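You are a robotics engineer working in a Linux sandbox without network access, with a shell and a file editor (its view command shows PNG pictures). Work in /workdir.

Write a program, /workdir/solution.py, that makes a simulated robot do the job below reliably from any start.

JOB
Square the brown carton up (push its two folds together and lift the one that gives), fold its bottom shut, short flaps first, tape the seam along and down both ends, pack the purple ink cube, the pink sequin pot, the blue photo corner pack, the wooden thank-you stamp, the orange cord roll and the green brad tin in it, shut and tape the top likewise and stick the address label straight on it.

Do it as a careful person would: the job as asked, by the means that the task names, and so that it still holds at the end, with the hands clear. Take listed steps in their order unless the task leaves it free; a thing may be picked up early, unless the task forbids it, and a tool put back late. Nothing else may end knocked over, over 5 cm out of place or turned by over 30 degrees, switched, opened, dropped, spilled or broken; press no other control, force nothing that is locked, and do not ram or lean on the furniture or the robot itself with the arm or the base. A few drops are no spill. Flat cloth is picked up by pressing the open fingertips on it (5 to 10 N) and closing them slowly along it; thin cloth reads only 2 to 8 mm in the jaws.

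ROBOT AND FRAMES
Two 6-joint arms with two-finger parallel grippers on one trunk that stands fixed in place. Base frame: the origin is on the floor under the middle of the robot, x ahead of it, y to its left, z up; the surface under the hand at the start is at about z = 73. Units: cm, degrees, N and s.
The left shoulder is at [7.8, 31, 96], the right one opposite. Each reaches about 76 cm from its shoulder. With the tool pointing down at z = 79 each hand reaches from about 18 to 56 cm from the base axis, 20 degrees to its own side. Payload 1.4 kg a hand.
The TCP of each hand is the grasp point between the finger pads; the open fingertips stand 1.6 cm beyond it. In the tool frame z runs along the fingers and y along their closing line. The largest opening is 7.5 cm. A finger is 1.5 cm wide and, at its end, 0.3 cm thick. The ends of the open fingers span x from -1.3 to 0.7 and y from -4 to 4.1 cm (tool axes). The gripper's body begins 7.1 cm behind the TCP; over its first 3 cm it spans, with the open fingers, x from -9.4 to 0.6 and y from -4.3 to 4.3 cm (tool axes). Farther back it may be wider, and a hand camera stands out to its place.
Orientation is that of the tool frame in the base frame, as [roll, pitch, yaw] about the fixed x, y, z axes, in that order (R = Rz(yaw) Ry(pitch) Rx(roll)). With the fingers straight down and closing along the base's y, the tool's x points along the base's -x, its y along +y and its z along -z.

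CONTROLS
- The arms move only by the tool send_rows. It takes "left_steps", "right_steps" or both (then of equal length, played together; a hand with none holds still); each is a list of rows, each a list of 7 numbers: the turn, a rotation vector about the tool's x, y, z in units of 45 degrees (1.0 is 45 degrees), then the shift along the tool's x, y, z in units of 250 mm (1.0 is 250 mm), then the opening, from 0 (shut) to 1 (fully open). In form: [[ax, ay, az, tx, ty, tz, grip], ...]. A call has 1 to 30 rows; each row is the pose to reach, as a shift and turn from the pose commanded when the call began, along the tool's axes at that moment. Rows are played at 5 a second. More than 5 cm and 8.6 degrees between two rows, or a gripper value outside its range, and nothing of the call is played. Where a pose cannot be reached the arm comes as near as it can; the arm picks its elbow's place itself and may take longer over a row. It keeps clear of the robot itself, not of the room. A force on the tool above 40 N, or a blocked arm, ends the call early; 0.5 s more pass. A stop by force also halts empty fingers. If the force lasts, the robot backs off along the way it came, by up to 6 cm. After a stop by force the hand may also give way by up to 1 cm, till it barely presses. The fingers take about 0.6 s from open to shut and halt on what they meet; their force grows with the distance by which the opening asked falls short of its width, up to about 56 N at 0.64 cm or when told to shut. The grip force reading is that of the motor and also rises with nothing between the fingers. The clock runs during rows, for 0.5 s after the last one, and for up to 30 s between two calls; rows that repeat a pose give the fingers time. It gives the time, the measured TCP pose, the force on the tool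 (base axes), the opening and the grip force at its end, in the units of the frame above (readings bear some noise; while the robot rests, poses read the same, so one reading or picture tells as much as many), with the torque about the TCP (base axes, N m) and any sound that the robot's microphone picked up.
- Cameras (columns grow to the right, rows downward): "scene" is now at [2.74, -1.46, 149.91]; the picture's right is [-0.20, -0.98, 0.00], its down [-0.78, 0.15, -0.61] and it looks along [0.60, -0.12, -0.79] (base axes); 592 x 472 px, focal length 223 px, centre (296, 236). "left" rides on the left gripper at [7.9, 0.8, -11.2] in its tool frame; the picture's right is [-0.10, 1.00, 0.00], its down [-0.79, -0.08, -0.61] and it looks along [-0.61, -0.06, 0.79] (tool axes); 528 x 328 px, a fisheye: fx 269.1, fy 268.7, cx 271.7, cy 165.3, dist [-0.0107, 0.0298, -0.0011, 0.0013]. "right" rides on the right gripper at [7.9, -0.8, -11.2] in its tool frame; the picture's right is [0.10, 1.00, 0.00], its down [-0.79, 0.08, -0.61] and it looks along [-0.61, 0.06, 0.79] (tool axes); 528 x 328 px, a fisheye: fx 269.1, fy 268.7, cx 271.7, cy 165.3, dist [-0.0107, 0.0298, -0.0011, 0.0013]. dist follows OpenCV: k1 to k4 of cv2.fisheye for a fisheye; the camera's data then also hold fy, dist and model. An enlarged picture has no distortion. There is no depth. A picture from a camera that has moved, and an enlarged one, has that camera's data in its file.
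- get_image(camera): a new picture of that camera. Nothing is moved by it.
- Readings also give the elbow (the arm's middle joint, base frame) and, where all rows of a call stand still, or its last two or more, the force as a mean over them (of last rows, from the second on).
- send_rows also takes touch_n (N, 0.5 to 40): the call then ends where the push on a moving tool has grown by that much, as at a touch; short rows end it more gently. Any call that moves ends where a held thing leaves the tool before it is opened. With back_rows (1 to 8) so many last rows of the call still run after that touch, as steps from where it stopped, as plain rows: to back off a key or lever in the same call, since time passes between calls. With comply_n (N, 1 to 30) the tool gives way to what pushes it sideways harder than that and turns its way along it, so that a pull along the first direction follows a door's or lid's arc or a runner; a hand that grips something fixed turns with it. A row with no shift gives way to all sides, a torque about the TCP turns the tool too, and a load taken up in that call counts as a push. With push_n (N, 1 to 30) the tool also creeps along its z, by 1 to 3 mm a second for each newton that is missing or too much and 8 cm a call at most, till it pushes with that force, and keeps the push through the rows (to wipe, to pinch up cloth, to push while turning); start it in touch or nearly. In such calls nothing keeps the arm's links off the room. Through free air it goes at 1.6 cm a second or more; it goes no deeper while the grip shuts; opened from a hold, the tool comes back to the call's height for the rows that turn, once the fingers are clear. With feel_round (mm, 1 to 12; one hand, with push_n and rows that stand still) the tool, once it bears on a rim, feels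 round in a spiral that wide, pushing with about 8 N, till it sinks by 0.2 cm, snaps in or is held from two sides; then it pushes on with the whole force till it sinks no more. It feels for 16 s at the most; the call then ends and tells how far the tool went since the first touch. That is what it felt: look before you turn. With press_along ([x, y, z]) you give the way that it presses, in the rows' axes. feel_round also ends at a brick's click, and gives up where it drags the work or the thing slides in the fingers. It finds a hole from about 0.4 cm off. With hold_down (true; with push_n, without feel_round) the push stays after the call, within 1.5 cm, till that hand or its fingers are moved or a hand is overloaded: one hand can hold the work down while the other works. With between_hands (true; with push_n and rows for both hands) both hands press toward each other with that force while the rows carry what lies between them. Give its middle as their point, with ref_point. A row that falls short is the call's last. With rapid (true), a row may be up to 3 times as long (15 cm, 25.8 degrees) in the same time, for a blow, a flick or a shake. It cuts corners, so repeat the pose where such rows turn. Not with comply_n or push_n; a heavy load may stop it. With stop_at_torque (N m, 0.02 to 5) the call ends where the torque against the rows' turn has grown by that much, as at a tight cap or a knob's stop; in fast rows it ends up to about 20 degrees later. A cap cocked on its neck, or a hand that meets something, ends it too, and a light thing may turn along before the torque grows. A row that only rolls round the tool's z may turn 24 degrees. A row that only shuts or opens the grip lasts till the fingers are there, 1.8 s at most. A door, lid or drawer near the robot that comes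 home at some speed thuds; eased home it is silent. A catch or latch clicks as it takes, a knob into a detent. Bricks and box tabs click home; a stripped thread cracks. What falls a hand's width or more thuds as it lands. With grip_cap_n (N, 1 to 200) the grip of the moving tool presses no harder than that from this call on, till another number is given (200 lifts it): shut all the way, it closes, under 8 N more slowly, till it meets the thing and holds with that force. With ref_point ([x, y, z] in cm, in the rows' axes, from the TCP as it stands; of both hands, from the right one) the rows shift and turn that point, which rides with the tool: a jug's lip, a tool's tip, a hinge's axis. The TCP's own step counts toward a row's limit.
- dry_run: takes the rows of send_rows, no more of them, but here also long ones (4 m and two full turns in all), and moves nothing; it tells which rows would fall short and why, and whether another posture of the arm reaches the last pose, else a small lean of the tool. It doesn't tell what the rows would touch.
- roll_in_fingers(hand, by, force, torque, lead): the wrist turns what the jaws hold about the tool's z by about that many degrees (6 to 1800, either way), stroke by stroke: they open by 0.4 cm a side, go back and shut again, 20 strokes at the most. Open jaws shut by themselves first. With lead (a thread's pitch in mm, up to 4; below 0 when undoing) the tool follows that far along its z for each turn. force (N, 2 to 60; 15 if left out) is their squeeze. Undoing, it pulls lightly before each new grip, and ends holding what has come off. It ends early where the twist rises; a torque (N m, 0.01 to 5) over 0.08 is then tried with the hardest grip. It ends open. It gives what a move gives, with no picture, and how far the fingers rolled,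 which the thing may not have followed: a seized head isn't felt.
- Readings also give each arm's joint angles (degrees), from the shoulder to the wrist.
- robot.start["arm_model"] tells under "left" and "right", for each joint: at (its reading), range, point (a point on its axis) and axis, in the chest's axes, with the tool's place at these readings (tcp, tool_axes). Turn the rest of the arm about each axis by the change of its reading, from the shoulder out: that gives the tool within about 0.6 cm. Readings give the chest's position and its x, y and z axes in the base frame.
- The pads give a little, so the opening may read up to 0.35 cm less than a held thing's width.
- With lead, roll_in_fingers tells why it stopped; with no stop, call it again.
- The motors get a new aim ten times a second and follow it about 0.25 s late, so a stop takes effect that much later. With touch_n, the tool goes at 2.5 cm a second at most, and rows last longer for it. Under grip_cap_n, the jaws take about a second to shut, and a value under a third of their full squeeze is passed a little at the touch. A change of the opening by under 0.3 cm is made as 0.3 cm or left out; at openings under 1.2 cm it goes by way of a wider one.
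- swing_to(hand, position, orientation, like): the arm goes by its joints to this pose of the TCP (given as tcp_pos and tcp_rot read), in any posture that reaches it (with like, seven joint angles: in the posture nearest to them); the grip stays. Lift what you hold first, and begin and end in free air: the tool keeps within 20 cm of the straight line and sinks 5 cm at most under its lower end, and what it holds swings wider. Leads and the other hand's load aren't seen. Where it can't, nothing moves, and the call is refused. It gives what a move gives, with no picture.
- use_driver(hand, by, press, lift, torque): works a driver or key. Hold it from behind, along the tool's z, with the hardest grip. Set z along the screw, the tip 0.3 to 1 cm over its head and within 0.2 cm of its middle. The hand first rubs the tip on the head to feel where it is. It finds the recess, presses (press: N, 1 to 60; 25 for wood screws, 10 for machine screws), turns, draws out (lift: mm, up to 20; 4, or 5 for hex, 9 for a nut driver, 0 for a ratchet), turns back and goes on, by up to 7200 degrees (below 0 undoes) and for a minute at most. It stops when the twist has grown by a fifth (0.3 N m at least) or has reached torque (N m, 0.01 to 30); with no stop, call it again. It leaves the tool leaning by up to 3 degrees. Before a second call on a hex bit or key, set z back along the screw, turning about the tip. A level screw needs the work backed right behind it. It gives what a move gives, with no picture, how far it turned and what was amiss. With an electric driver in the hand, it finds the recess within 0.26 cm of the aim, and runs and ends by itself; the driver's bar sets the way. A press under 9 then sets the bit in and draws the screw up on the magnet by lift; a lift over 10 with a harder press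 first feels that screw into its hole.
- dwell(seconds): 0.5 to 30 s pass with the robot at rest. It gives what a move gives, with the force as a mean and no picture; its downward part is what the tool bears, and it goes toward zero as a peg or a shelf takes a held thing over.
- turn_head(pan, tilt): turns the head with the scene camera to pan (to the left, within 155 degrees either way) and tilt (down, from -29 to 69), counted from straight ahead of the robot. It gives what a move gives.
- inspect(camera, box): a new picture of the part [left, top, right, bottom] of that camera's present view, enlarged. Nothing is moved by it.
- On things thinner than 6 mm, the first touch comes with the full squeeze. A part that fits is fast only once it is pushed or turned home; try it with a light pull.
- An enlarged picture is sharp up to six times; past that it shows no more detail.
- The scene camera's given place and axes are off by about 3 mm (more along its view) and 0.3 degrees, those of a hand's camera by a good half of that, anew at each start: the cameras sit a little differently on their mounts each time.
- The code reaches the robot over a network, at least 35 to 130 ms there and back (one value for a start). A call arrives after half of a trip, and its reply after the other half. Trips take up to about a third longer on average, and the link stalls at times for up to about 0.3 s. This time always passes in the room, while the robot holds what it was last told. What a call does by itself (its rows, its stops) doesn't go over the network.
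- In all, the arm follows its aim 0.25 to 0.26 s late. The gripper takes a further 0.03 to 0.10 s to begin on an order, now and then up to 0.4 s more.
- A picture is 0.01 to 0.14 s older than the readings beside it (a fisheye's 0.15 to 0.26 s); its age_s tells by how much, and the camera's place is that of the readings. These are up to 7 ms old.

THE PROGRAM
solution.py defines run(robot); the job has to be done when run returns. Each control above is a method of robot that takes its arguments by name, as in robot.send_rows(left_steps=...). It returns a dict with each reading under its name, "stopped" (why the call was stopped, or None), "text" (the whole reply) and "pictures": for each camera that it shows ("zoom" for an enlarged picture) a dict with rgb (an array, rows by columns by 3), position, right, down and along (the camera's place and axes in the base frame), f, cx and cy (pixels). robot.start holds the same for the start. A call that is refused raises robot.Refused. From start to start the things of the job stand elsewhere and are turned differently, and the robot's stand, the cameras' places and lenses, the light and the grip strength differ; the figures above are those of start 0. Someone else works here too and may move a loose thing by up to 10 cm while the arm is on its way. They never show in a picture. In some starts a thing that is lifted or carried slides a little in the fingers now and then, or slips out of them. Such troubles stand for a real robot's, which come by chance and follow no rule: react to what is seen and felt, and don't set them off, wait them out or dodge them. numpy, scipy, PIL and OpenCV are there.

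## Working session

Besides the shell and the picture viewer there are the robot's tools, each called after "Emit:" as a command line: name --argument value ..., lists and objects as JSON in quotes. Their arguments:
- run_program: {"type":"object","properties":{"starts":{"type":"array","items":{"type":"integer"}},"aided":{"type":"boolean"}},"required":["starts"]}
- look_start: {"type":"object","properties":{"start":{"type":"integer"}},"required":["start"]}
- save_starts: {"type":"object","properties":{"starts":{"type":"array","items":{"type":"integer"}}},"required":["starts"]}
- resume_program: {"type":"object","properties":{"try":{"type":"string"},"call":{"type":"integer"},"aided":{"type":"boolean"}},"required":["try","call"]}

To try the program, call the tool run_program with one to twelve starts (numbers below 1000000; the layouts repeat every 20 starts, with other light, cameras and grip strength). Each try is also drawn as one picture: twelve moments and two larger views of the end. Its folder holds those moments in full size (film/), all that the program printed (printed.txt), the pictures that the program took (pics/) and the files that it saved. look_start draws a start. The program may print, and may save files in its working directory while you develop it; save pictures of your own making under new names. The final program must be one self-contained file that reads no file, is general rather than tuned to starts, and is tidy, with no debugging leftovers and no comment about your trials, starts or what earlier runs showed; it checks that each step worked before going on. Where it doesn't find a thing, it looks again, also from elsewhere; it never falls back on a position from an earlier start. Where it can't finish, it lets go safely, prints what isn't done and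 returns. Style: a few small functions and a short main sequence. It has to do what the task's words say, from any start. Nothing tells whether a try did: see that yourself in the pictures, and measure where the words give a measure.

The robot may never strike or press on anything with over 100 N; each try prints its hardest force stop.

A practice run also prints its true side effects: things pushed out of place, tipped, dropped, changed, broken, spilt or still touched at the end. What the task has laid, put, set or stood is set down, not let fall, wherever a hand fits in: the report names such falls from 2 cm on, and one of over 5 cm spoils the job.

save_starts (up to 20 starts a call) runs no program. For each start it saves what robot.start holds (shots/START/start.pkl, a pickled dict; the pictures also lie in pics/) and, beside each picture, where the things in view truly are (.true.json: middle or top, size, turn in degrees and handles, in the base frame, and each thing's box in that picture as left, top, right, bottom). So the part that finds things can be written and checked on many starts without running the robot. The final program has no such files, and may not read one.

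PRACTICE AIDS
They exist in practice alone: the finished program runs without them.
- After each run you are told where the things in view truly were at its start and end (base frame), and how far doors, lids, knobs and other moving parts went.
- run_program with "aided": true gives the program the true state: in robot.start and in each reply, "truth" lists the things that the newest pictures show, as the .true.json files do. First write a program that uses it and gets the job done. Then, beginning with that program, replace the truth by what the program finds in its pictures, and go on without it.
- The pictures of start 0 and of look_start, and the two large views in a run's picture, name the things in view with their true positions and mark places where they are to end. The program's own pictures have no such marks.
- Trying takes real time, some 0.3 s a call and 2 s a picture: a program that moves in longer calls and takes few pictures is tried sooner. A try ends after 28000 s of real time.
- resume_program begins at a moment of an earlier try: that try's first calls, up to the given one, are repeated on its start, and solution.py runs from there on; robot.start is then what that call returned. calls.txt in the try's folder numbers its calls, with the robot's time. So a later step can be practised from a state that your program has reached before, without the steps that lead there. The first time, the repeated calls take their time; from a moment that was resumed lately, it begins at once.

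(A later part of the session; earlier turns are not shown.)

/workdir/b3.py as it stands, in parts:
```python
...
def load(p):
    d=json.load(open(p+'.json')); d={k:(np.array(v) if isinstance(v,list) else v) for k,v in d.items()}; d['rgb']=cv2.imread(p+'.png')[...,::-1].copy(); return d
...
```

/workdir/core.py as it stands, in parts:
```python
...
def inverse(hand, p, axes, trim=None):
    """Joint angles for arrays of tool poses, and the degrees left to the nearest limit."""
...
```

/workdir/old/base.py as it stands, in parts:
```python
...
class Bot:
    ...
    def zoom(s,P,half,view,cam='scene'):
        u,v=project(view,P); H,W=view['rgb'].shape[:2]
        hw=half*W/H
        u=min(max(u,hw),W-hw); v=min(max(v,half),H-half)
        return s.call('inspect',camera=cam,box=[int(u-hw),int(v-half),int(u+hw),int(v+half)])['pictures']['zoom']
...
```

```bash
cd /workdir; sed -n '/==== set_up/,$p' runs/109_start47/log.txt | cut -c1-200; echo ------; sed -n '/==== set_up/,$p' runs/109_start49/log.txt | cut -c1-200
```

```text
[104] ==== set_up wall 301 cpu 11
[104] ==== square_up wall 301 cpu 11
[104] easiest left (0, 35, 30) margin 43.0 gap 2.4
[104] easiest right (0, 20, 20) margin 51.0 gap 3.4
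[108]  C[49.3, -18.8, 73.2] yaw-110 tilt0 w 2.0
[108] carton (0, 0) [ 50.  -19.3] -20.1 skew -0.2 fit [87.] moved [ 0.1 -0.1 -0.4] err [ 0.7 -0.5 -0.1]
[108] confirm 86.5 87.0
[111] touch l 0.3 0.2 73.7 [-1.2  0.2  0.6]
[112] touch l 0.6 0.4 73.3 [-3.7  1.7  1.1]
[113] touch l 0.9 0.1 73.2 [-4.2  2.6  3.1]
[114] touch l 1.2 0.1 73.2 [-3.5  3.9  6.8]
[115] touch r 0.3 0.3 73.6 [0.5 0.1 1. ]
[116] touch r 0.6 0.3 73.3 [-0.7  0.1  0.4]
[117] touch r 0.9 0.2 73.2 [-3.   1.6  7.3]
[123] meet -0.1 -0.0 [-0.2 -0.1 -0.6] [-3.8  4.5  6.8]
[124] meet -0.1 -0.0 [ 0.3 -0.7 -0.2] [-4.   6.   6.9]
[125] meet 0.3 -0.1 [ 0.2 -2.8 -1.8] [-3.9  5.4  6.1]
[126] meet 0.6 -0.1 [ 0.2 -3.6  0.6] [-4.1  5.   6.4]
[127] 10.5 [ -5.7 -10.4   1. ] [ 0.   9.8 10. ] 76.3
[128] 20.0 [ -5.  -10.9   0.8] [0.6 8.7 7.1] 78.7
[129] 38.7 [-1.8 -3.4  0.2] [1.  9.4 8.2] 82.9
[130] 62.5 [ 0.1 -1.7 -1.1] [0.2 9.4 8.3] 87.3
[130] span 31.6
[131] SETBACK the carton does not open
[136]  C[49.4, -19.7, 73.2] yaw-111 tilt0 w 14.3
[136] carton (0, 0) [ 51.4 -21.3] -21.3 skew -1.5 fit [44. 48.] moved [ 1.4 -2.1 -1.6] err [ 2.  -1.6 -0.3]
[137]  C[49.4, -19.7, 73.2] yaw-111 tilt0 w 14.3
[137] carton (0, 0) [ 51.3 -21.3] -21.1 skew -0.2 fit [34. 48.] moved [ 1.4 -2.1 -1.4] err [ 1.9 -1.6 -0.1]
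[138] easiest right (0, (18, 0), 0) margin 31.0 gap 5.1
[141] gun 2.2 [ 0.7 -1.4  3. ] [34.6, -63.8, 75.9] yaw 26.0 tilt 0 z [73.0, 78.8] [ 35.  -64.1  73. ] 26.5
------
[110] ==== set_up wall 306 cpu 12
[110] ==== square_up wall 306 cpu 12
[110] easiest left (-8, 42, 90) margin 21.0 gap 1.3
[113]  C[55.2, -14.0, 73.2] yaw-112 tilt0 w 2.0
[113] carton (0, 0) [ 54.  -13.6] -21.0 skew 1.2 fit [77.] moved [-0.  0. -0.] err [-1.2  0.4  1. ]
[113] confirm 77.2 76.9
[116] touch l 0.3 0.2 73.9 [-1.2  0.5  0.8]
[117] touch l 0.6 0.3 73.6 [-1.1  1.   1. ]
[118] touch l 0.9 0.2 73.4 [-3.4  2.   3.1]
[119] touch l 1.2 0.1 73.3 [-4.5  2.3  4.5]
[123]  C[52.6, -20.7, 73.2] yaw-113 tilt0 w 2.0
[123] carton (0, 0) [ 51.7 -20.4] -22.7 skew -1.0 fit [75.] moved [ 0.3  0.1 -1.7] err [-0.9  0.3  0.3]
[123] easiest left (2, 35, 40) margin 17.0 gap 1.6
[123] easiest right (0, 20, 20) margin 53.0 gap 3.4
[127]  C[52.6, -20.7, 73.2] yaw-113 tilt0 w 2.0
[127] carton (0, 0) [ 51.5 -20.3] -21.9 skew -1.0 fit [88.] moved [-0.2  0.1  0.8] err [-1.1  0.4  1.1]
[127] confirm 87.4 88.1
[130] touch l 0.3 0.3 73.8 [-0.8  0.5  1. ]
[131] touch l 0.6 0.4 73.5 [-2.  2.  2.]
[132] touch l 0.9 0.2 73.3 [-2.6  1.3  1.4]
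[133] touch l 1.2 0.1 73.3 [-4.6  3.2  2.8]
[134] touch l 1.5 0.0 73.2 [-4.2  3.3  4.1]
[135] touch r 0.3 0.4 73.6 [-0.4  0.9  0.9]
[136] touch r 0.6 0.3 73.3 [ 1.5  0.3 -0.1]
[137] touch r 0.9 0.2 73.1 [0.2 0.  0.8]
[138] touch r 1.2 0.1 73.0 [-1.2 -0.4  7. ]
[144] meet -0.0 0.0 [-0.3 -0.5  0. ] [-0.2  2.3  4. ]
[145] meet -0.1 -0.0 [ 0.9 -0.9 -0.2] [-0.6  1.4  4.6]
[146] meet 0.1 -0.0 [ 0.5 -0.4 -0.4] [-0.8  2.2  4.3]
[147] meet 0.5 -0.0 [ 1.8 -2.2 -0.4] [-0.4  2.7  4.4]
[148] meet 0.8 -0.1 [-1.  -3.7  1.2] [0.8 3.1 4.3]
[149] 2.1 [-2.6 -8.7  0. ] [2.4 7.3 5.3] 76.4
[150] 2.1 [-5.7 -9.4  0.7] [4.4 7.2 3.9] 78.6
[151] 2.1 [-2.4 -7.   0.8] [3.7 7.6 4.1] 82.6
[152] 34.3 [-3.6 -4.3  1.9] [2.8 7.8 3.8] 86.9
[152] span 34.6
[153] SETBACK the carton does not open
[158]  C[52.4, -21.0, 73.2] yaw-115 tilt0 w 10.3
[158] carton (0, 0) [ 52.5 -21.2] -24.3 skew 1.4 fit [46. 70.] moved [-1.5 -7.6 -3.4] err [ 0.1 -0.2  0.7]
[158] ==== square_up wall 406 cpu 15
[158] easiest left (16, 46, 0) margin 13.0 gap 1.2
[161]  C[52.4, -21.0, 73.2] yaw-115 tilt0 w 10.3
[161] carton (0, 0) [ 52.2 -21.2] -23.7 skew 1.7 fit [69.] moved [-0.3  0.   0.6] err [-0.2 -0.2  1.3]
[161] confirm 68.7 69.2
[164] touch l 0.3 0.3 73.2 [-4.   2.6  1.7]
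[165] touch l 0.6 0.0 73.2 [-3.9  2.8  5.9]
[169]  C[49.3, -27.5, 73.2] yaw-116 tilt0 w 10.3
[169] carton (0, 0) [ 49.3 -28.1] -26.0 skew 0.1 fit [63.] moved [-0.2 -0.2 -1.7] err [-0.  -0.6 -0. ]
[169] easiest left (-2, 35, 40) margin 21.0 gap 2.1
[169] easiest right (-3.5, 20, 20) margin 50.0 gap 1.9
[172]  C[49.3, -27.5, 73.2] yaw-116 tilt0 w 10.3
[172] carton (0, 0) [ 49.4 -27.9] -25.8 skew 3.6 fit [63.] moved [0.1 0.3 0.3] err [ 0.1 -0.4  0.2]
[172] confirm 61.9 62.7
[176] touch l 0.3 0.2 73.5 [-2.4  1.5  0. ]
[177] touch l 0.6 0.2 73.4 [-3.2  4.2  3.3]
[178] touch l 0.9 0.0 73.3 [-3.9  3.7  4.2]
[179] touch r 0.3 0.3 73.7 [-1.5  0.3  0.6]
[180] touch r 0.6 0.3 73.4 [ 0.2 -1.2  0.5]
[181] touch r 0.9 0.3 73.1 [-1.2  0.8  4. ]
[182] touch r 1.2 0.1 73.0 [-3.3  1.4 12.1]
[188] meet -0.0 0.0 [ 0.2 -0.3 -0.9] [-3.1  3.8  3.2]
[189] meet -0.1 -0.0 [ 0.3  0.  -0.7] [-3.6  4.5  4.2]
[190] meet -0.1 -0.0 [ 1.1 -1.  -0.9] [-3.9  4.2  4.4]
[191] meet 0.1 -0.0 [ 0.9 -2.1 -0.7] [-3.1  4.6  4.7]
[192] meet 0.5 -0.1 [-1.1 -3.2 -0.5] [-2.6  4.1  5.3]
[193] meet 0.8 -0.2 [-0.4 -3.2  0.2] [-3.5  3.7  6. ]
[194] 20.4 [-6.1 -8.2  2.6] [0.  8.5 6.7] 76.4
[195] 32.1 [-1.  -1.3 -1.9] [0.6 6.5 3.9] 79.1
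[196] 26.0 [-0.4 -0.9 -0.7] [0.1 3.9 4. ] 82.8
[197] 26.4 [ 0.5 -1.9 -1.6] [0.5 4.1 3.2] 87.2
[197] span 30.2
[198] SETBACK the carton does not open
[203]  C[48.9, -28.2, 73.2] yaw-117 tilt0 w 14.9
[203] carton (0, 0) [ 49.3 -29.4] -26.3 skew 2.8 fit [40. 48.] moved [-3.2 -8.1 -2. ] err [ 0.4 -1.2  0.7]
[204]  C[48.9, -28.2, 73.2] yaw-117 tilt0 w 14.9
[204] carton (1, 0) [ 33.1 -38.1] 62.8 skew -0.1 fit [50. 49.] moved [-17.9 -15.6  72.8] err [-15.8  -9.9  89.8]
[205] easiest right (0, (18, 0), 0) margin 33.0 gap 3.9
[209] gun 2.2 [ 1.3 -1.7  3.3] [38.9, -63.7, 75.9] yaw 24.0 tilt 0 z [73.0, 78.8] [ 38.1 -63.5  73. ] 25.0
[214] STOPPED stopped in row 9 (right hand): the force on the tool changed by as much as was asked; the commanded pose now lies on the row's line, as far along as the tool got
```

```bash
cd /workdir && awk '/==== pack_all/{p=1} /==== seal/{if(p)exit} p' runs/109_start55/log.txt | grep -v "^\[[0-9]*\]  C\|carton (" | cut -c1-190 | sed -n 18,60p; echo ...; grep "left behind" runs/109_*/log.txt; echo; awk '/==== pack_all/{p=1} /==== seal/{if(p)exit} p' runs/109_start51/log.txt | grep -A14 -B14 "SETBACK" | grep -v "^\[[0-9]*\]  C\|carton (" | cut -c1-190; tail -22 runs/109_start44/log.txt | cut -c1-170
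```

```text
[392] purple ink cube [35.4  9.6 43.7  0.3] 53.1 [35.4, 9.2, 74.2] yaw -46.0 tilt 0 z [73.0, 75.4]
[392] easiest right (2.6, -90, 0, 0) margin 23.0 gap 2.4
[393] easiest right (2.6, -90, 0, 0) margin 23.0 gap 2.4
[396] hover [35.5  9.9 45.   0.3] 72.9 [35.4, 9.2, 74.2] yaw -46.0 tilt 0 z [73.0, 75.4]
[400] took 3.4 [35.4, 9.2, 78.9] yaw -45.0 tilt 0 z [77.7, 80.1]
[402] STOPPED stopped in row 8 (right hand): the force on the tool changed by as much as was asked; the commanded pose now lies on the row's line, as far along as the tool got
[402] set [ 1.5 -0.1  0.9] [-0.6  0.1 -0.1] [46.4, -19.4, 77.1] yaw -73.0 tilt 33 z [74.8, 79.4] C[50.2, -24.0, 78.2] -82.0 90 f90 b90
[405] left it [46.9, -18.7, 74.9] yaw -81.0 tilt 0 z [73.7, 76.1]
[406] ==== pack wall 1154 cpu 32
[407] pink sequin pot [50.  22.2 55.2  0.3] 58.6 [49.5, 21.6, 74.8] yaw 95.0 tilt 0 z [73.4, 76.2]
[407] easiest right (2.6, -150, -10, 14) margin -42.0 gap 0.3
[407] easiest left (2.6, -165, 0, 0) margin 23.0 gap 2.0
[410] hover [49.8 22.1 56.4  0.6] 67.4 [49.5, 21.6, 74.8] yaw 95.0 tilt 0 z [73.4, 76.2]
[414] took 3.9 [49.5, 21.6, 79.5] yaw 95.0 tilt 0 z [78.0, 80.9]
[414] aside 35.3 10.0 -180 0.0
[417] STOPPED stopped in row 3 (left hand): the force on the tool changed by as much as was asked; the commanded pose now lies on the row's line, as far along as the tool got
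[417] set [ 0.  -0.2  0.3] [0.5 0.1 1.8] [35.8, 9.4, 74.4] yaw -140.0 tilt 1 z [73.0, 75.9] C[50.4, -24.0, 78.2] -81.0 90 f90
[420] left it [35.8, 9.4, 74.4] yaw -140.0 tilt 0 z [73.0, 75.8]
[422] pink sequin pot [ 35.9   9.8 -43.8   0.3] 46.1 [35.8, 9.4, 74.4] yaw -140.0 tilt 0 z [73.0, 75.8]
[422] easiest right (2.6, -180, 0, 0) margin 23.0 gap 2.6
[423] easiest right (2.6, -180, 0, 0) margin 23.0 gap 2.6
[426] hover [ 36.1  10.2 -40.4  -0. ] 34.0 [35.8, 9.4, 74.4] yaw -140.0 tilt 0 z [73.0, 75.8]
[432] took 3.9 [35.6, 9.5, 78.3] yaw -133.0 tilt 2 z [76.8, 79.8]
[434] STOPPED stopped in row 8 (right hand): the force on the tool changed by as much as was asked; the commanded pose now lies on the row's line, as far along as the tool got
[434] set [-0.  -0.3 -0.2] [ 0.3  1.  -0.1] [42.5, -32.1, 75.7] yaw -170.0 tilt 18 z [73.6, 77.7] C[50.4, -24.0, 78.2] -81.0 90 b90 f90
[437] left it [42.5, -32.2, 75.2] yaw -171.0 tilt 0 z [73.7, 76.6]
[439] ==== pack wall 1253 cpu 36
[440] blue photo corner pack [49.4 30.1 93.5  0.3] 55.9 [48.7, 28.8, 74.7] yaw 91.0 tilt 0 z [73.4, 76.0]
[440] easiest right (1.6, -180, -10, 14) margin -101.0 gap 0.7
[440] easiest left (2.6, -90, 0, 0) margin 26.0 gap 1.8
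[442] hover [48.8 28.9 90.7 -0.1] 38.5 [48.7, 28.8, 74.7] yaw 91.0 tilt 0 z [73.4, 76.0]
[447] took 4.3 [48.5, 28.3, 79.6] yaw 91.0 tilt 0 z [78.3, 80.9]
[447] aside 35.3 10.0 -45 0.0
[450] STOPPED stopped in row 3 (left hand): the force on the tool changed by as much as was asked; the commanded pose now lies on the row's line, as far along as the tool got
[450] set [ 0.   0.1 -0.5] [ 1.3 -1.4  1.7] [34.9, 9.0, 74.3] yaw -45.0 tilt 0 z [73.0, 75.6] C[50.4, -24.0, 78.2] -81.0 90 f90
[453] left it [35.0, 9.0, 74.3] yaw -45.0 tilt 0 z [73.0, 75.6]
[456] blue photo corner pack [42.6 13.8  6.9  0.3] 49.4 [35.0, 9.0, 74.3] yaw -45.0 tilt 0 z [73.0, 75.6]
[456] easiest right (2.6, 90, 20, -7) margin 24.0 gap 2.0
[457] easiest right (2.6, 90, 20, -7) margin 24.0 gap 2.0
[460] hover [43.  14.4  6.5  0.8] 46.1 [35.0, 9.0, 74.3] yaw -45.0 tilt 0 z [73.0, 75.6]
[464] took 3.4 [35.0, 9.0, 74.3] yaw -45.0 tilt 0 z [73.0, 75.6]
[468] STOPPED stopped in row 8 (right hand): the force on the tool changed by as much as was asked; the commanded pose now lies on the row's line, as far along as the tool got
[468] set [ 0.2  0.1 -0.6] [ 0.9 -0.1  1.8] [35.0, 9.0, 74.3] yaw -45.0 tilt 0 z [73.0, 75.6] C[50.4, -24.0, 78.3] -81.0 90 b90 f90
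...
runs/109_start44/log.txt:[537] left behind [34.9 31.1 36.  38.6 28.2 28.9]
runs/109_start44/log.txt:[538] left behind [35.  29.6 36.  38.1 32.4 29.3]
runs/109_start46/log.txt:[517] left behind [34.  27.9 34.3 36.2 28.1 31.6]
runs/109_start46/log.txt:[518] left behind [33.9 30.5 34.5 35.8 28.1 31.8]
runs/109_start51/log.txt:[574] left behind [35.1 30.5 33.5 41.9 34.8 35.9]
runs/109_start51/log.txt:[575] left behind [32.  35.9 33.5 42.9 34.6 36.1]
runs/109_start54/log.txt:[537] left behind [36.4 29.9 28.6 44.  30.7 34.5]
runs/109_start54/log.txt:[538] left behind [36.2 32.4 31.  45.9 30.4 33.8]
runs/109_start55/log.txt:[552] left behind [40.1 41.2 39.4 38.8 40.3 40.7]
runs/109_start55/log.txt:[553] left behind [40.  41.4 43.  38.4 40.7 40.8]
runs/109_start59/log.txt:[557] left behind [34.1 32.3 31.3 36.5 34.9 28.9]
runs/109_start59/log.txt:[558] left behind [34.  32.1 31.2 36.5 29.4 30.2]

[488] TIGHT way left 0.0 23
[490] hover [37.4 -9.1 -0.9 -1.3] 32.5 [37.2, -11.1, 74.3] yaw -90.0 tilt 180 z [73.0, 75.6]
[493] wooden stamp [ 37.6 -11.2   0.2   0.3] 51.7 [37.2, -11.1, 74.3] yaw -90.0 tilt 180 z [73.0, 75.6]
[493] easiest right (2.6, 0, 20, -14) margin 54.0 gap -1.2
[493] easiest left (2.6, -90, 40, 14) margin 68.0 gap -0.2
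[493] TIGHT way left 0.0 23
[495] hover [37.4 -8.9 -1.8 -1.2] 27.8 [37.2, -11.1, 74.3] yaw -90.0 tilt 180 z [73.0, 75.6]
[498] wooden stamp [ 37.6 -11.2   0.1   0.3] 51.3 [37.2, -11.1, 74.3] yaw -90.0 tilt 180 z [73.0, 75.6]
[498] easiest right (2.6, 0, 20, -14) margin 54.0 gap -1.2
[498] easiest left (2.6, -90, 40, 14) margin 68.0 gap -0.2
[498] TIGHT way left 0.0 23
[500] hover [37.4 -9.4 -0.1 -1.3] 35.1 [37.2, -11.1, 74.3] yaw -90.0 tilt 180 z [73.0, 75.6]
[502] STOPPED stopped in row 2 (left hand): the force on the tool changed by as much as was asked; the commanded pose now lies on the row's line, as far along as the tool got
[504] took 6.0 [37.2, -11.1, 74.3] yaw -90.0 tilt 180 z [73.0, 75.6]
[505] SETBACK the wooden stamp is not packed
[505] ==== pack wall 1442 cpu 42
[506] wooden stamp [ 40.4  15.6 -81.6   0.3] 45.9 [37.2, -11.1, 74.3] yaw -90.0 tilt 180 z [73.0, 75.6]
[507] wooden stamp [ 37.6 -11.1  -1.3   0.3] 53.7 [37.2, -11.1, 74.3] yaw -90.0 tilt 180 z [73.0, 75.6]
[507] easiest right (2.6, 0, 20, -14) margin 53.0 gap -1.3
[507] easiest left (2.6, -90, 40, 14) margin 69.0 gap -0.2
[507] TIGHT way left 0.1 23
[509] hover [ 37.4 -12.3   0.4  -0.2] 36.4 [37.2, -11.1, 74.3] yaw -90.0 tilt 180 z [73.0, 75.6]
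[511] STOPPED stopped in row 2 (left hand): the force on the tool changed by as much as was asked; the commanded pose now lies on the row's line, as far along as the tool got
[514] took 3.5 [35.5, -11.3, 79.0] yaw -91.0 tilt 175 z [77.6, 80.4]
[514] aside 28.0 -1.0 15 0.0
[516] STOPPED stopped in row 2 (left hand): the force on the tool changed by as much as was asked; the commanded pose now lies on the row's line, as far along as the tool got
[516] set [ 0.2 -0.   1.4] [ 0.   0.2 -0.4] [27.9, -1.0, 74.5] yaw -75.0 tilt 172 z [73.0, 76.1] C[50.1, -24.4, 78.2] -82.0 90 b90
[519] left it [28.0, -0.9, 74.3] yaw -75.0 tilt 180 z [73.0, 75.6]
[521] wooden stamp [28.4 -1.1 16.1  0.3] 54.0 [28.0, -0.9, 74.3] yaw -75.0 tilt 180 z [73.0, 75.6]
[622] carton (4, 280) [ 42.3 -20.3] 36.5 skew 2.8 fit [87. 87.] moved [ 0.3 -1.8 -0.5] err [ 0.3 -0.7  0.5]
[623] ==== hold_and_tape wall 1883 cpu 60
[623] easiest left (5.5, 34) margin 43.0 gap 11.8
[627]  C[48.2, -15.1, 78.2] yaw-54 tilt90 ltf=90 ftf=53 btf=52 rtf=89 lbf=90 w 87.5
[627] carton (4, 280) [ 42.2 -20.3] 37.0 skew 1.4 fit [67.] moved [-0.   0.   0.5] err [ 0.2 -0.7  1. ]
[627] confirm 66.5 66.8
[629] 45 [0.1 5.4 4.1] [-1.3  0.1 -0.3] 7.1 C[48.2, -15.1, 78.2] -54.0 90 f53 b52
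[631] 55 [0.2 5.6 3.1] [-0.4 -0.7  2.6] 5.8 C[48.3, -15.0, 78.2] -54.0 90 f62 b62
[633] 63 [0.1 5.7 2.1] [-0.9  1.4  3. ] 5.0 C[48.3, -15.0, 78.2] -54.0 90 f72 b72
[635] 72 [-0.   5.8  1. ] [ 2.6 -1.9  4.9] 4.3 C[48.3, -15.0, 78.2] -54.0 90 f83 b84
[637] 81 [-0.   5.8  0.2] [-0.6  0.3  8.2] 4.0 C[48.3, -15.0, 78.2] -54.0 90 f90 b90
[639] 90 [-0.   5.9 -0.1] [-4.5  3.9 19.8] 3.8 C[48.3, -15.0, 78.2] -54.0 90 f90 b90
[640] press 12 [-0.   5.9 -0.1] [-3.3  4.4 21.2] C[48.3, -15.0, 78.2] -54.0 90 f90 b90
[640] ==== gun wall 1914 cpu 61
[643] gun 2.2 [-0.9  0.3 -0.3] [38.5, -63.4, 75.9] yaw 23.0 tilt 0 z [73.0, 78.8] [ 38.3 -64.1  73. ] 24.0
[645] ==== tape wall 1941 cpu 61
[645] TIGHT way right 0.9 23
[646] STOPPED stopped in row 24 (right hand): the held thing left the tool; the commanded pose is now the measured one
[647] TIGHT way right 0.9 23
[649] SETBACK the tape gun was stopped or lost
[654]  C[47.9, -14.6, 78.2] yaw-54 tilt90 btf=53 rtf=89 w 87.5
[654] carton (4, 280) [ 41.9 -19.8] 36.4 skew 2.8 fit [87.] moved [-0.4  0.5 -0. ] err [ 0.2 -0.7  0.4]
```

```bash
cd /workdir && ls runs/109_start44/pics | tail -8; ls runs/109_start55/*.pkl | tr '\n' ' '; python3 - <<'E'
import pickle,cv2,numpy as np,glob
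fs=sorted(glob.glob('runs/109_start44/pics/*zoom.png'))[-3:]
ims=[cv2.imread(f) for f in fs[:2]]
for n in (456,440):
    d=pickle.load(open(f'runs/109_start55/head{n}.pkl','rb')); ims.append(d[0]['rgb'][...,::-1])
ims=[cv2.resize(i,(592,472)) for i in ims]
cv2.imwrite('/tmp/m.png',np.vstack([np.hstack(ims[:2]),np.hstack(ims[2:])]))
E
grep -h -A4 "^\[[0-9]*\] meet 0.[6-9]" runs/10[5-9]_*/log.txt | grep -v "meet\|^--" | cut -c1-80 | paste - - - - | sed 's/\[[0-9]*\] //g' | cut -c1-230; for d in runs/109_*; do awk -v d=$d '/====/{st=$3} /held thing left|thud/{ if(st!="stand_up") print d, st, substr($0,1,70)}' $d/log.txt; done
```

```text
712_zoom.json
712_zoom.png
713_zoom.json
713_zoom.png
714_zoom.json
714_zoom.png
715_zoom.json
715_zoom.png
runs/109_start55/aims.pkl runs/109_start55/gun256.pkl runs/109_start55/gun668.pkl runs/109_start55/head368.pkl runs/109_start55/head376.pkl runs/109_start55/head392.pkl runs/109_start55/head407.pkl runs/109_start55/head422.pkl runs/109_start55/head440.pkl runs/109_start55/head456.pkl runs/109_start55/head473.pkl runs/109_start55/head487.pkl runs/109_start55/head504.pkl runs/109_start55/head519.pkl runs/109_start55/head535.pkl runs/109_start55/item370.pkl runs/109_start55/item378.pkl runs/109_start55/item396.pkl runs/109_start55/item410.pkl runs/109_start55/item426.pkl runs/109_start55/item442.pkl runs/109_start55/item460.pkl runs/109_start55/item475.pkl runs/109_start55/item491.pkl runs/109_start55/item508.pkl runs/109_start55/item521.pkl runs/109_start55/item539.pkl runs/109_start55/look102.pkl runs/109_start55/look106.pkl runs/109_start55/look142.pkl runs/109_start55/look153.pkl runs/109_start55/look185.pkl runs/109_start55/look189.pkl runs/109_start55/look216.pkl runs/109_start55/look218.pkl runs/109_start55/look225.pkl runs/109_start55/look232.pkl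 runs/109_start55/look323.pkl runs/109_start55/look345.pkl runs/109_start55/look367.pkl runs/109_start55/look393.pkl runs/109_start55/look423.pkl runs/109_start55/look457.pkl runs/109_start55/look488.pkl runs/109_start55/look505.pkl runs/109_start55/look536.pkl runs/109_start55/look555.pkl runs/109_start55/look558.pkl runs/109_start55/look566.pkl runs/109_start55/look597.pkl runs/109_start55/look6.pkl runs/109_start55/look601.pkl runs/109_start55/look629.pkl runs/109_start55/look631.pkl runs/109_start55/look638.pkl runs/109_start55/look643.pkl runs/109_start55/look733.pkl runs/109_start55/look735.pkl runs/109_start55/look762.pkl runs/109_start55/whole.pkl 10.7 [  1.4 -13.8  -0.1] [-6.4  9.  10.4] 76.2	20.6 [  1.9 -15.5   1.7] [-4.5  9.1  9.5] 78.7	38.4 [ 1.7 -7.   2. ] [-4.3  7.5  8.2] 82.9	67.3 [ 3.4 -2.9  1.4] [-4.8  7.2  8.6] 87.4
10.1 [ -0.1 -14.8   0.6] [ 0.  10.1  9.1] 76.0	19.3 [ -4.2 -13.8   2.1] [-0.7  8.6  7. ] 78.3	37.6 [-1.  -4.6  0.3] [-0.4  9.1  6.9] 82.5	63.1 [-0.2 -2.8  0.3] [0.2 8.3 7.6] 86.9
10.1 [ -0.4 -14.8  -0.5] [-3.7  9.3 10.6] 76.0	18.9 [ -1.  -15.2   0.9] [-4.1 10.8 12.4] 78.2	37.8 [ 3.  -7.9  2.5] [-1.1  9.7  8.2] 82.6	66.0 [-1.7 -4.1 -0.6] [-1.1  8.4  8.2] 87.1
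9.9 [  1.5 -17.1   0.9] [-3.2 10.  14. ] 76.4	18.8 [  1.  -17.1   2.2] [-3.2 10.7 14.4] 78.6	37.7 [-0.2 -7.9  2.9] [-1.2  7.6 10.7] 82.9	66.8 [ 1.2 -3.7  2.2] [-2.   7.3 10.4] 87.5
10.0 [  2.6 -15.    0.2] [-6.6  8.  12.2] 76.1	19.3 [  3.9 -16.1   3.3] [-6.5  9.4 14.7] 78.4	38.2 [ 1.3 -6.3  3.6] [-3.5  6.2  9.1] 82.7	67.5 [ 2.5 -4.2  2.3] [-3.3  6.3  8.5] 87.3
10.0 [ -3.7 -13.6   1.5] [-1.5 10.9 11.6] 76.2	19.5 [ -2.1 -14.7   3.2] [-1.4 10.2 12.3] 78.6	38.4 [-1.3 -7.2  2.9] [-0.5  7.6  7.6] 82.9	66.9 [ 0.4 -2.4  1. ] [-0.5  7.6 10.3] 87.4
8.9 [  3.6 -15.1   0.2] [-3.9  9.7 11. ] 75.9	18.7 [  1.8 -14.2   1.8] [-4.  10.1  9.6] 78.3	37.3 [ 0.9 -5.6  1.5] [-2.4  7.9  7.4] 82.6	64.5 [ 4.  -4.1  0.4] [-1.7  8.   7.3] 87.2
9.7 [ -0.9 -12.8   0.2] [-0.6  9.8  9.8] 76.1	19.0 [ -3.7 -13.3   1.9] [-1.3 10.1  9.9] 78.4	37.2 [-1.5 -6.   1.7] [-0.6  7.9  7.5] 82.6	64.8 [ 1.9 -3.1  0. ] [0.  9.3 9. ] 87.3
8.9 [ -1.  -13.7   0.9] [-3.  10.7 10.4] 75.8	18.6 [  0.  -15.2   1.9] [-2.8 11.4  9.9] 78.2	36.9 [ 0.9 -6.8  1.4] [-2.2 10.9 10.2] 82.5	64.3 [ 2.4 -2.5 -0.3] [-3.5 10.4 11.6] 87.1
9.9 [  3.4 -15.6   1.5] [-5.4  9.2 13.2] 76.0	18.5 [  2.4 -17.2   2.8] [-5.7  9.6 14.3] 78.1	37.6 [ 3.3 -9.5  3.6] [-2.6  6.8  8.8] 82.6	66.5 [ 2.2 -5.3  3.9] [-2.6  5.6  8.1] 87.1
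10.5 [ -5.7 -10.4   1. ] [ 0.   9.8 10. ] 76.3	20.0 [ -5.  -10.9   0.8] [0.6 8.7 7.1] 78.7	38.7 [-1.8 -3.4  0.2] [1.  9.4 8.2] 82.9	62.5 [ 0.1 -1.7 -1.1] [0.2 9.4 8.3] 87.3
2.1 [-2.6 -8.7  0. ] [2.4 7.3 5.3] 76.4	2.1 [-5.7 -9.4  0.7] [4.4 7.2 3.9] 78.6	2.1 [-2.4 -7.   0.8] [3.7 7.6 4.1] 82.6	34.3 [-3.6 -4.3  1.9] [2.8 7.8 3.8] 86.9
20.4 [-6.1 -8.2  2.6] [0.  8.5 6.7] 76.4	32.1 [-1.  -1.3 -1.9] [0.6 6.5 3.9] 79.1	26.0 [-0.4 -0.9 -0.7] [0.1 3.9 4. ] 82.8	26.4 [ 0.5 -1.9 -1.6] [0.5 4.1 3.2] 87.2
9.6 [  0.4 -16.6   1.7] [-3.7 10.3 12.5] 75.8	18.4 [  0.4 -17.4   2.5] [-4.1 11.8 13.7] 78.0	37.8 [ 2.1 -8.   1.8] [-1.5  7.4  8.3] 82.5	66.6 [ 0.6 -2.6  1. ] [-1.7  6.3  8.3] 87.0
9.8 [  3.4 -14.9   1. ] [-6.6  9.5 12.4] 76.0	19.0 [  5.3 -16.9   2.3] [-5.6  9.8 12.9] 78.3	38.2 [ 3.4 -7.7  3.3] [-3.5  7.7  8.9] 82.7	67.3 [ 3.2 -5.   3.9] [-3.3  5.2  8.6] 87.2
10.0 [  6.3 -13.    1. ] [-6.3  6.2 11.7] 76.3	19.6 [  9.8 -13.8   2.8] [-7.8  7.4 12.2] 78.7	38.0 [ 5.4 -7.9  3.1] [-5.9  6.2 10.4] 82.9	68.3 [ 4.1 -3.   1.4] [-5.5  5.3  8.6] 87.6
10.2 [ -1.  -11.3   1. ] [-1.1 10.3  8.4] 76.3	19.4 [ -4.4 -11.2   0.9] [ 0.1 10.5  7.6] 78.6	36.9 [ 0.8 -5.  -0.6] [-0.7 11.3  7.9] 82.9	60.8 [-0.2 -3.2 -0.6] [-0.9 10.   8.8] 87.1
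runs/109_start44 tape [646] STOPPED stopped in row 24 (right hand): the held thing left the 
runs/109_start46 tape [334] STOPPED stopped in row 7 (right hand): the held thing left the t
runs/109_start46 tape [703] STOPPED stopped in row 9 (right hand): the held thing left the t
runs/109_start51 pack [431] STOPPED stopped in row 5 (left hand): the held thing left the to
runs/109_start51 pack [462] SOUND heard: thud
runs/109_start51 pack [462] STOPPED stopped in row 12 (right hand): the held thing left the 
runs/109_start51 pack [478] STOPPED stopped in row 4 (left hand): the held thing left the to
runs/109_start55 pack [495] STOPPED stopped in row 4 (right hand): the held thing left the t
```

View /tmp/m.png

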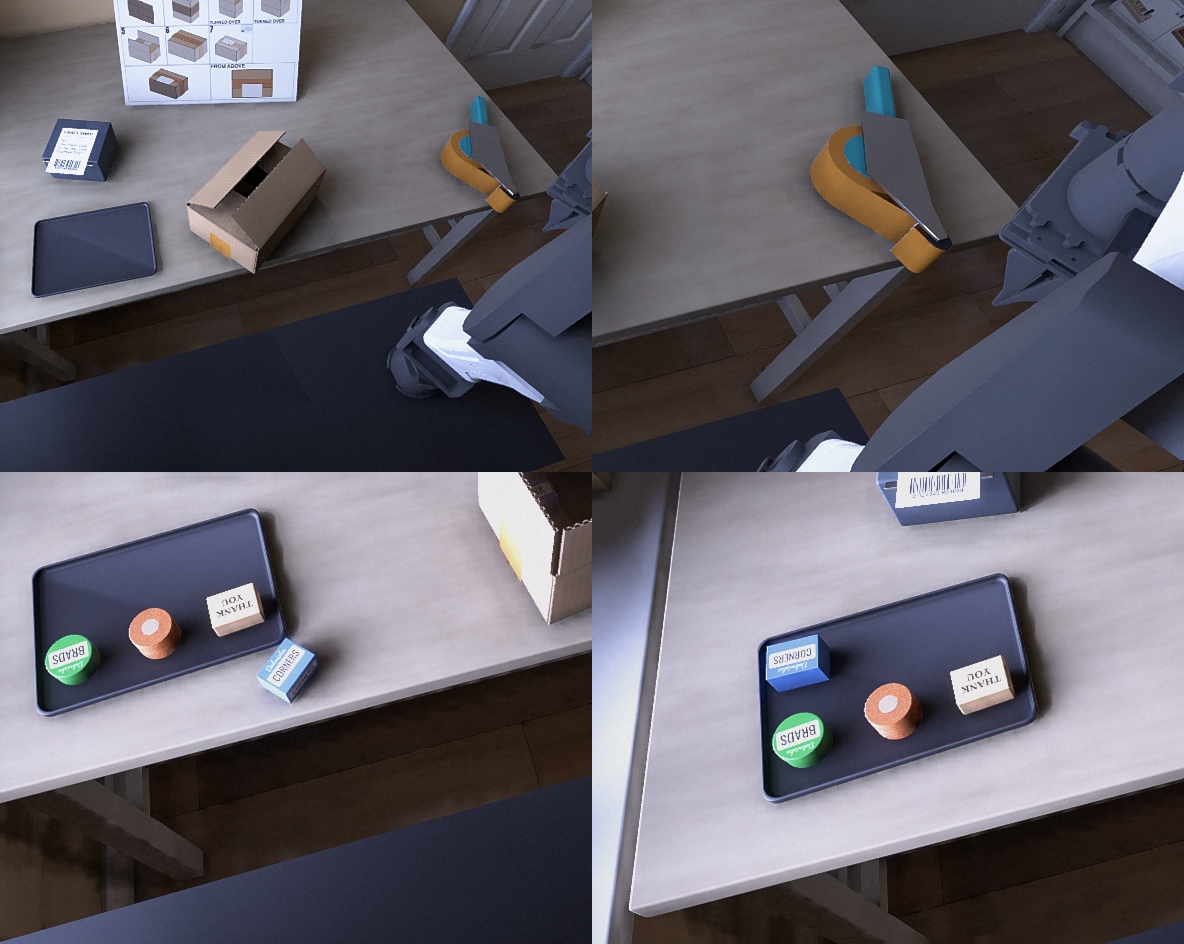

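```bash
cd /workdir && for x in 46:334 46:703 51:431 51:462 51:478 55:495; do s=${x%:*}; c=${x#*:}; echo "== $x"; grep -B3 -A6 "^\[$c\] STOPPED" runs/109_start$s/log.txt | grep -v "^\[[0-9]*\]  C" | cut -c1-160; done; grep -n "" runs/109_start46/calls.txt | sed -n '330,338p'; python3 - <<'E'
import pickle,numpy as np
from aid import *
for s,ks in ((46,range(331,340)),(44,range(643,651))):
    A=pickle.load(open(f'runs/109_start{s}/aims.pkl','rb'))
    for k in ks: a=A[k][0]; print(s,k,a['right'][0].round(1),inverse('right',*a['right'][:2])[0].round(),A[k][1])
E
```

```text
== 46:334
[329] 13.1 -4.9 err [ 0.4 -0.  -0.1] true [ 0.8 13.2 -5.7] F [ 0. -0. -0.] C[36.1, -23.0, 85.7] -51.0 90 b9
[330] 15.6 -4.9 err [ 0.1  0.1 -0.1] true [ 0.7 15.8 -5.7] F [-1. -2. -1.] C[36.1, -23.0, 85.7] -51.0 90 b9
[331] 15.6 4 err [ 0.1  0.1 -0.2] true [ 0.6 15.8  3.1] F [ 1. -1. -2.] C[36.1, -23.0, 85.7] -51.0 90 b9
[334] STOPPED stopped in row 7 (right hand): the held thing left the tool; the commanded pose is now the measured one
[338] carton (2, 360) [ 42.5 -19. ] 39.6 skew -2.6 fit [77.] moved [ 0.3 -0.2  2.1] err [ 0.5 -0.8  0.6]
[339] tape seen [8.  7.9 7.9 7.9 8.  7.9 7.8 7.8 7.8 8.  7.9 8.  8.1 7.9 8.  8.  8.  8.  7.9 8.1 8.3 7.1 7.1 7.1]
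[339] ==== turn_over wall 906 cpu 25
[339] ==== quarter_turn wall 906 cpu 25
[339] easiest left (55, -12) margin 23.0 gap 3.2
== 46:703
[698] 13.1 -4.9 err [0.5 0.1 0.3] true [ 0.7 13.  -5.1] F [-0. -1.  1.] C[48.3, -14.1, 78.2] -54.0 90 f9
[699] 15.6 -4.9 err [0. 0. 0.] true [ 0.2 15.2 -5.3] F [-3. -2. -0.] C[48.3, -14.1, 78.2] -54.0 90 f9
[700] 15.6 4 err [-0.  -0.2 -0.2] true [ 0.2 15.3  3.2] F [-1. -1. -1.] C[48.3, -14.1, 78.2] -54.0 90 f9
[703] STOPPED stopped in row 9 (right hand): the held thing left the tool; the commanded pose is now the measured one
[707] carton (4, 360) [ 42.6 -19.5] 36.3 skew 2.3 fit [77.] moved [ 0.  -0.   0.3] err [ 0.5 -0.9  0.3]
[708] tape seen [8.  7.8 7.9 8.  7.9 8.  8.  8.  8.  7.9 7.6 7.9 7.9 8.  8.1 8.  8.  8.1 8.  8.  8.2 7.1 7.1 7. ]
[708] ==== stick_label wall 2077 cpu 61
[709] carton (4, 360) [ 42.6 -19.5] 36.3 skew 2.4 fit [77.] moved [-0.  0.  0.] err [ 0.4 -0.9  0.3]
== 51:431
[425] hover [38.8 23.   5.5  0.2] 91.6 [38.9, 23.6, 74.7] yaw -85.0 tilt 0 z [73.4, 76.0]
[430] took 3.4 [38.7, 23.7, 79.4] yaw -85.0 tilt 0 z [78.1, 80.7]
[430] aside 28.0 -1.0 -30 0.0
[431] STOPPED stopped in row 5 (left hand): the held thing left the tool; the commanded pose is now the measured one
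[435] left it [45.0, 16.8, 75.3] yaw -111.0 tilt 106 z [73.0, 77.6]
[437] wooden stamp [ 40.7   8.5 107.6   0.3] 43.9 [45.0, 16.8, 75.3] yaw -111.0 tilt 106 z [73.0, 77.6]
[438] wooden stamp [ 45.8  16.7 -12.2   0.3] 73.2 [45.0, 16.8, 75.3] yaw -111.0 tilt 106 z [73.0, 77.6]
[438] easiest right (2.6, -180, -10, -14) margin 4.0 gap 0.2
[438] easiest left (1.6, 90, 0, 0) margin 27.0 gap 1.9
[440] hover [ 45.4  16.7 -18.7   1. ] 52.0 [45.0, 16.8, 75.3] yaw -111.0 tilt 106 z [73.0, 77.6]
== 51:462
[456] hover [28.  -1.8 46.3  1.6] 46.9 [28.5, -1.4, 74.7] yaw 136.0 tilt 90 z [73.0, 76.4]
[461] took 2.5 [28.0, -1.8, 79.6] yaw 136.0 tilt 90 z [77.9, 81.3]
[462] SOUND heard: thud
[462] STOPPED stopped in row 12 (right hand): the held thing left the tool; the commanded pose is now the measured one
[466] left it [37.8, -11.1, 74.3] yaw -87.0 tilt 180 z [73.0, 75.6]
[468] inside 54.5 -33.5 46.3 [37.8, -11.1, 74.3] yaw -87.0 tilt 180 z [73.0, 75.6]
[471] wooden stamp [ 38.1 -11.2   3.5   0.3] 54.9 [37.8, -11.1, 74.3] yaw -87.0 tilt 180 z [73.0, 75.6]
[471] easiest right (2.6, 0, 20, -14) margin 56.0 gap -1.0
[471] easiest left (2.6, -90, 40, 14) margin 69.0 gap -0.1
[471] TIGHT way left 0.0 23
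== 51:478
[471] TIGHT way left 0.0 23
[473] hover [ 37.9 -12.2   1.6  -0.1] 34.5 [37.8, -11.1, 74.3] yaw -87.0 tilt 180 z [73.0, 75.6]
[475] STOPPED stopped in row 2 (left hand): the force on the tool changed by as much as was asked; the commanded pose now lies on the row's line, as far along a
[478] STOPPED stopped in row 4 (left hand): the held thing left the tool; the commanded pose is now the measured one
[478] took 1.8 [37.2, -11.1, 74.3] yaw -90.0 tilt 180 z [73.0, 75.6]
[478] aside 28.0 -1.0 15 0.0
[478] TIGHT way left 1.0 0
[481] left it [37.2, -11.1, 74.3] yaw -90.0 tilt 180 z [73.0, 75.6]
[483] wooden stamp [ 37.6 -11.2   0.9   0.3] 52.6 [37.2, -11.1, 74.3] yaw -90.0 tilt 180 z [73.0, 75.6]
[483] easiest right (2.6, 0, 20, -14) margin 54.0 gap -1.1
== 55:495
[488] carton (4, 0) [ 43.2 -25.4] 9.4 skew 2.6 fit [79.] moved [-0.1 -0.   0.4] err [ 0.4 -0.2  0.4]
[488] easiest right (2.6, 0, 5, 0) margin 17.0 gap 3.1
[491] hover [36.2  9.8 15.   1. ] 41.4 [41.2, -21.2, 75.0] yaw -80.0 tilt 0 z [73.7, 76.4]
[495] STOPPED stopped in row 4 (right hand): the held thing left the tool; the commanded pose is now the measured one
[495] took 3.4 [41.2, -21.2, 75.0] yaw -80.0 tilt 0 z [73.7, 76.4]
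[499] left it [41.2, -21.2, 75.0] yaw -80.0 tilt 0 z [73.7, 76.4]
[501] inside 41.3 -20.6 70.5 [41.2, -21.2, 75.0] yaw -80.0 tilt 0 z [73.7, 76.4]
[503] ==== pack wall 1468 cpu 43
[504] orange cord roll [35.9  9.4 30.3  0.3] 80.0 [34.7, 8.6, 77.1] yaw -62.0 tilt 0 z [75.6, 78.6]
[504] easiest right (2.6, -75, 0, 0) margin 26.0 gap 2.8
330:330 651.4 s send_rows
331:331 653.5 s send_rows
332:332 656.0 s send_rows
333:333 662.6 s send_rows
334:334 664.4 s send_rows
335:335 669.8 s send_rows
336:336 675.3 s send_rows
337:337 680.8 s send_rows
338:338 680.9 s inspect
46 331 [ 27.9   1.2 112.9] [ 76. -14. 116.   6. 139. -25.] {'left': 0, 'right': 0}
46 332 [ 27.9   1.2 112.9] [ 76. -14. 116.   6. 139. -25.] {'left': 0, 'right': 0}
46 333 [ 35.9 -57.   95.7] [-39.  17.  90.  52. 106.  38.] {'left': 0, 'right': 0}
46 334 [ 31.4 -62.4  89.5] [-57.  29.  87.  55.  91.  56.] {'left': 0, 'right': 0}
46 335 [ 24.1 -67.7  83.7] [-77.  43.  84.  57.  72.  77.] {'left': 0, 'right': 0}
46 336 [ 16.7 -49.6 102.5] [-63. -16. 107.  71.  89.   3.] {'left': 0, 'right': 0}
46 337 [ 16.7 -49.6 102.5] [-63. -16. 107.  71.  89.   3.] {'left': 0, 'right': 0}
46 338 [ 16.7 -49.6 102.5] [-63. -16. 107.  71.  89.   3.] {'left': 0, 'right': 0}
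46 339 [ 16.7 -49.6 102.5] [-63. -16. 107.  71.  89.   3.] {'left': 0, 'right': 0}
44 643 [ 34.3 -67.8  75.7] [-65.  57.  77.  45.  72.  92.] {'left': np.float64(0.5), 'right': 0}
44 644 [ 34.3 -67.8  79.7] [-65.  53.  75.  51.  72.  92.] {'left': np.float64(0.5), 'right': 0}
44 645 [ 34.3 -67.8  83.7] [-65.  49.  72.  58.  72.  92.] {'left': np.float64(0.5), 'right': 0}
44 646 [ 51.  -60.1 102. ] [-41.  28.  74.  30.  69.   7.] {'left': np.float64(0.5), 'right': 0}
44 647 [ 51.  -60.1 102. ] [-41.  28.  74.  30.  69.   7.] {'left': np.float64(0.5), 'right': 0}
44 648 [ 55.3 -37.7 104.6] [-25.  22.  87.  18.  30. -20.] {'left': np.float64(0.5), 'right': 0}
44 649 [ 56.  -38.  104.8] [-25.  23.  87.  14.  28. -21.] {'left': np.float64(0.5), 'right': 0}
44 650 [ 56.  -38.  104.8] [-25.  23.  87.  14.  28. -21.] {'left': np.float64(0.5), 'right': 0}
```

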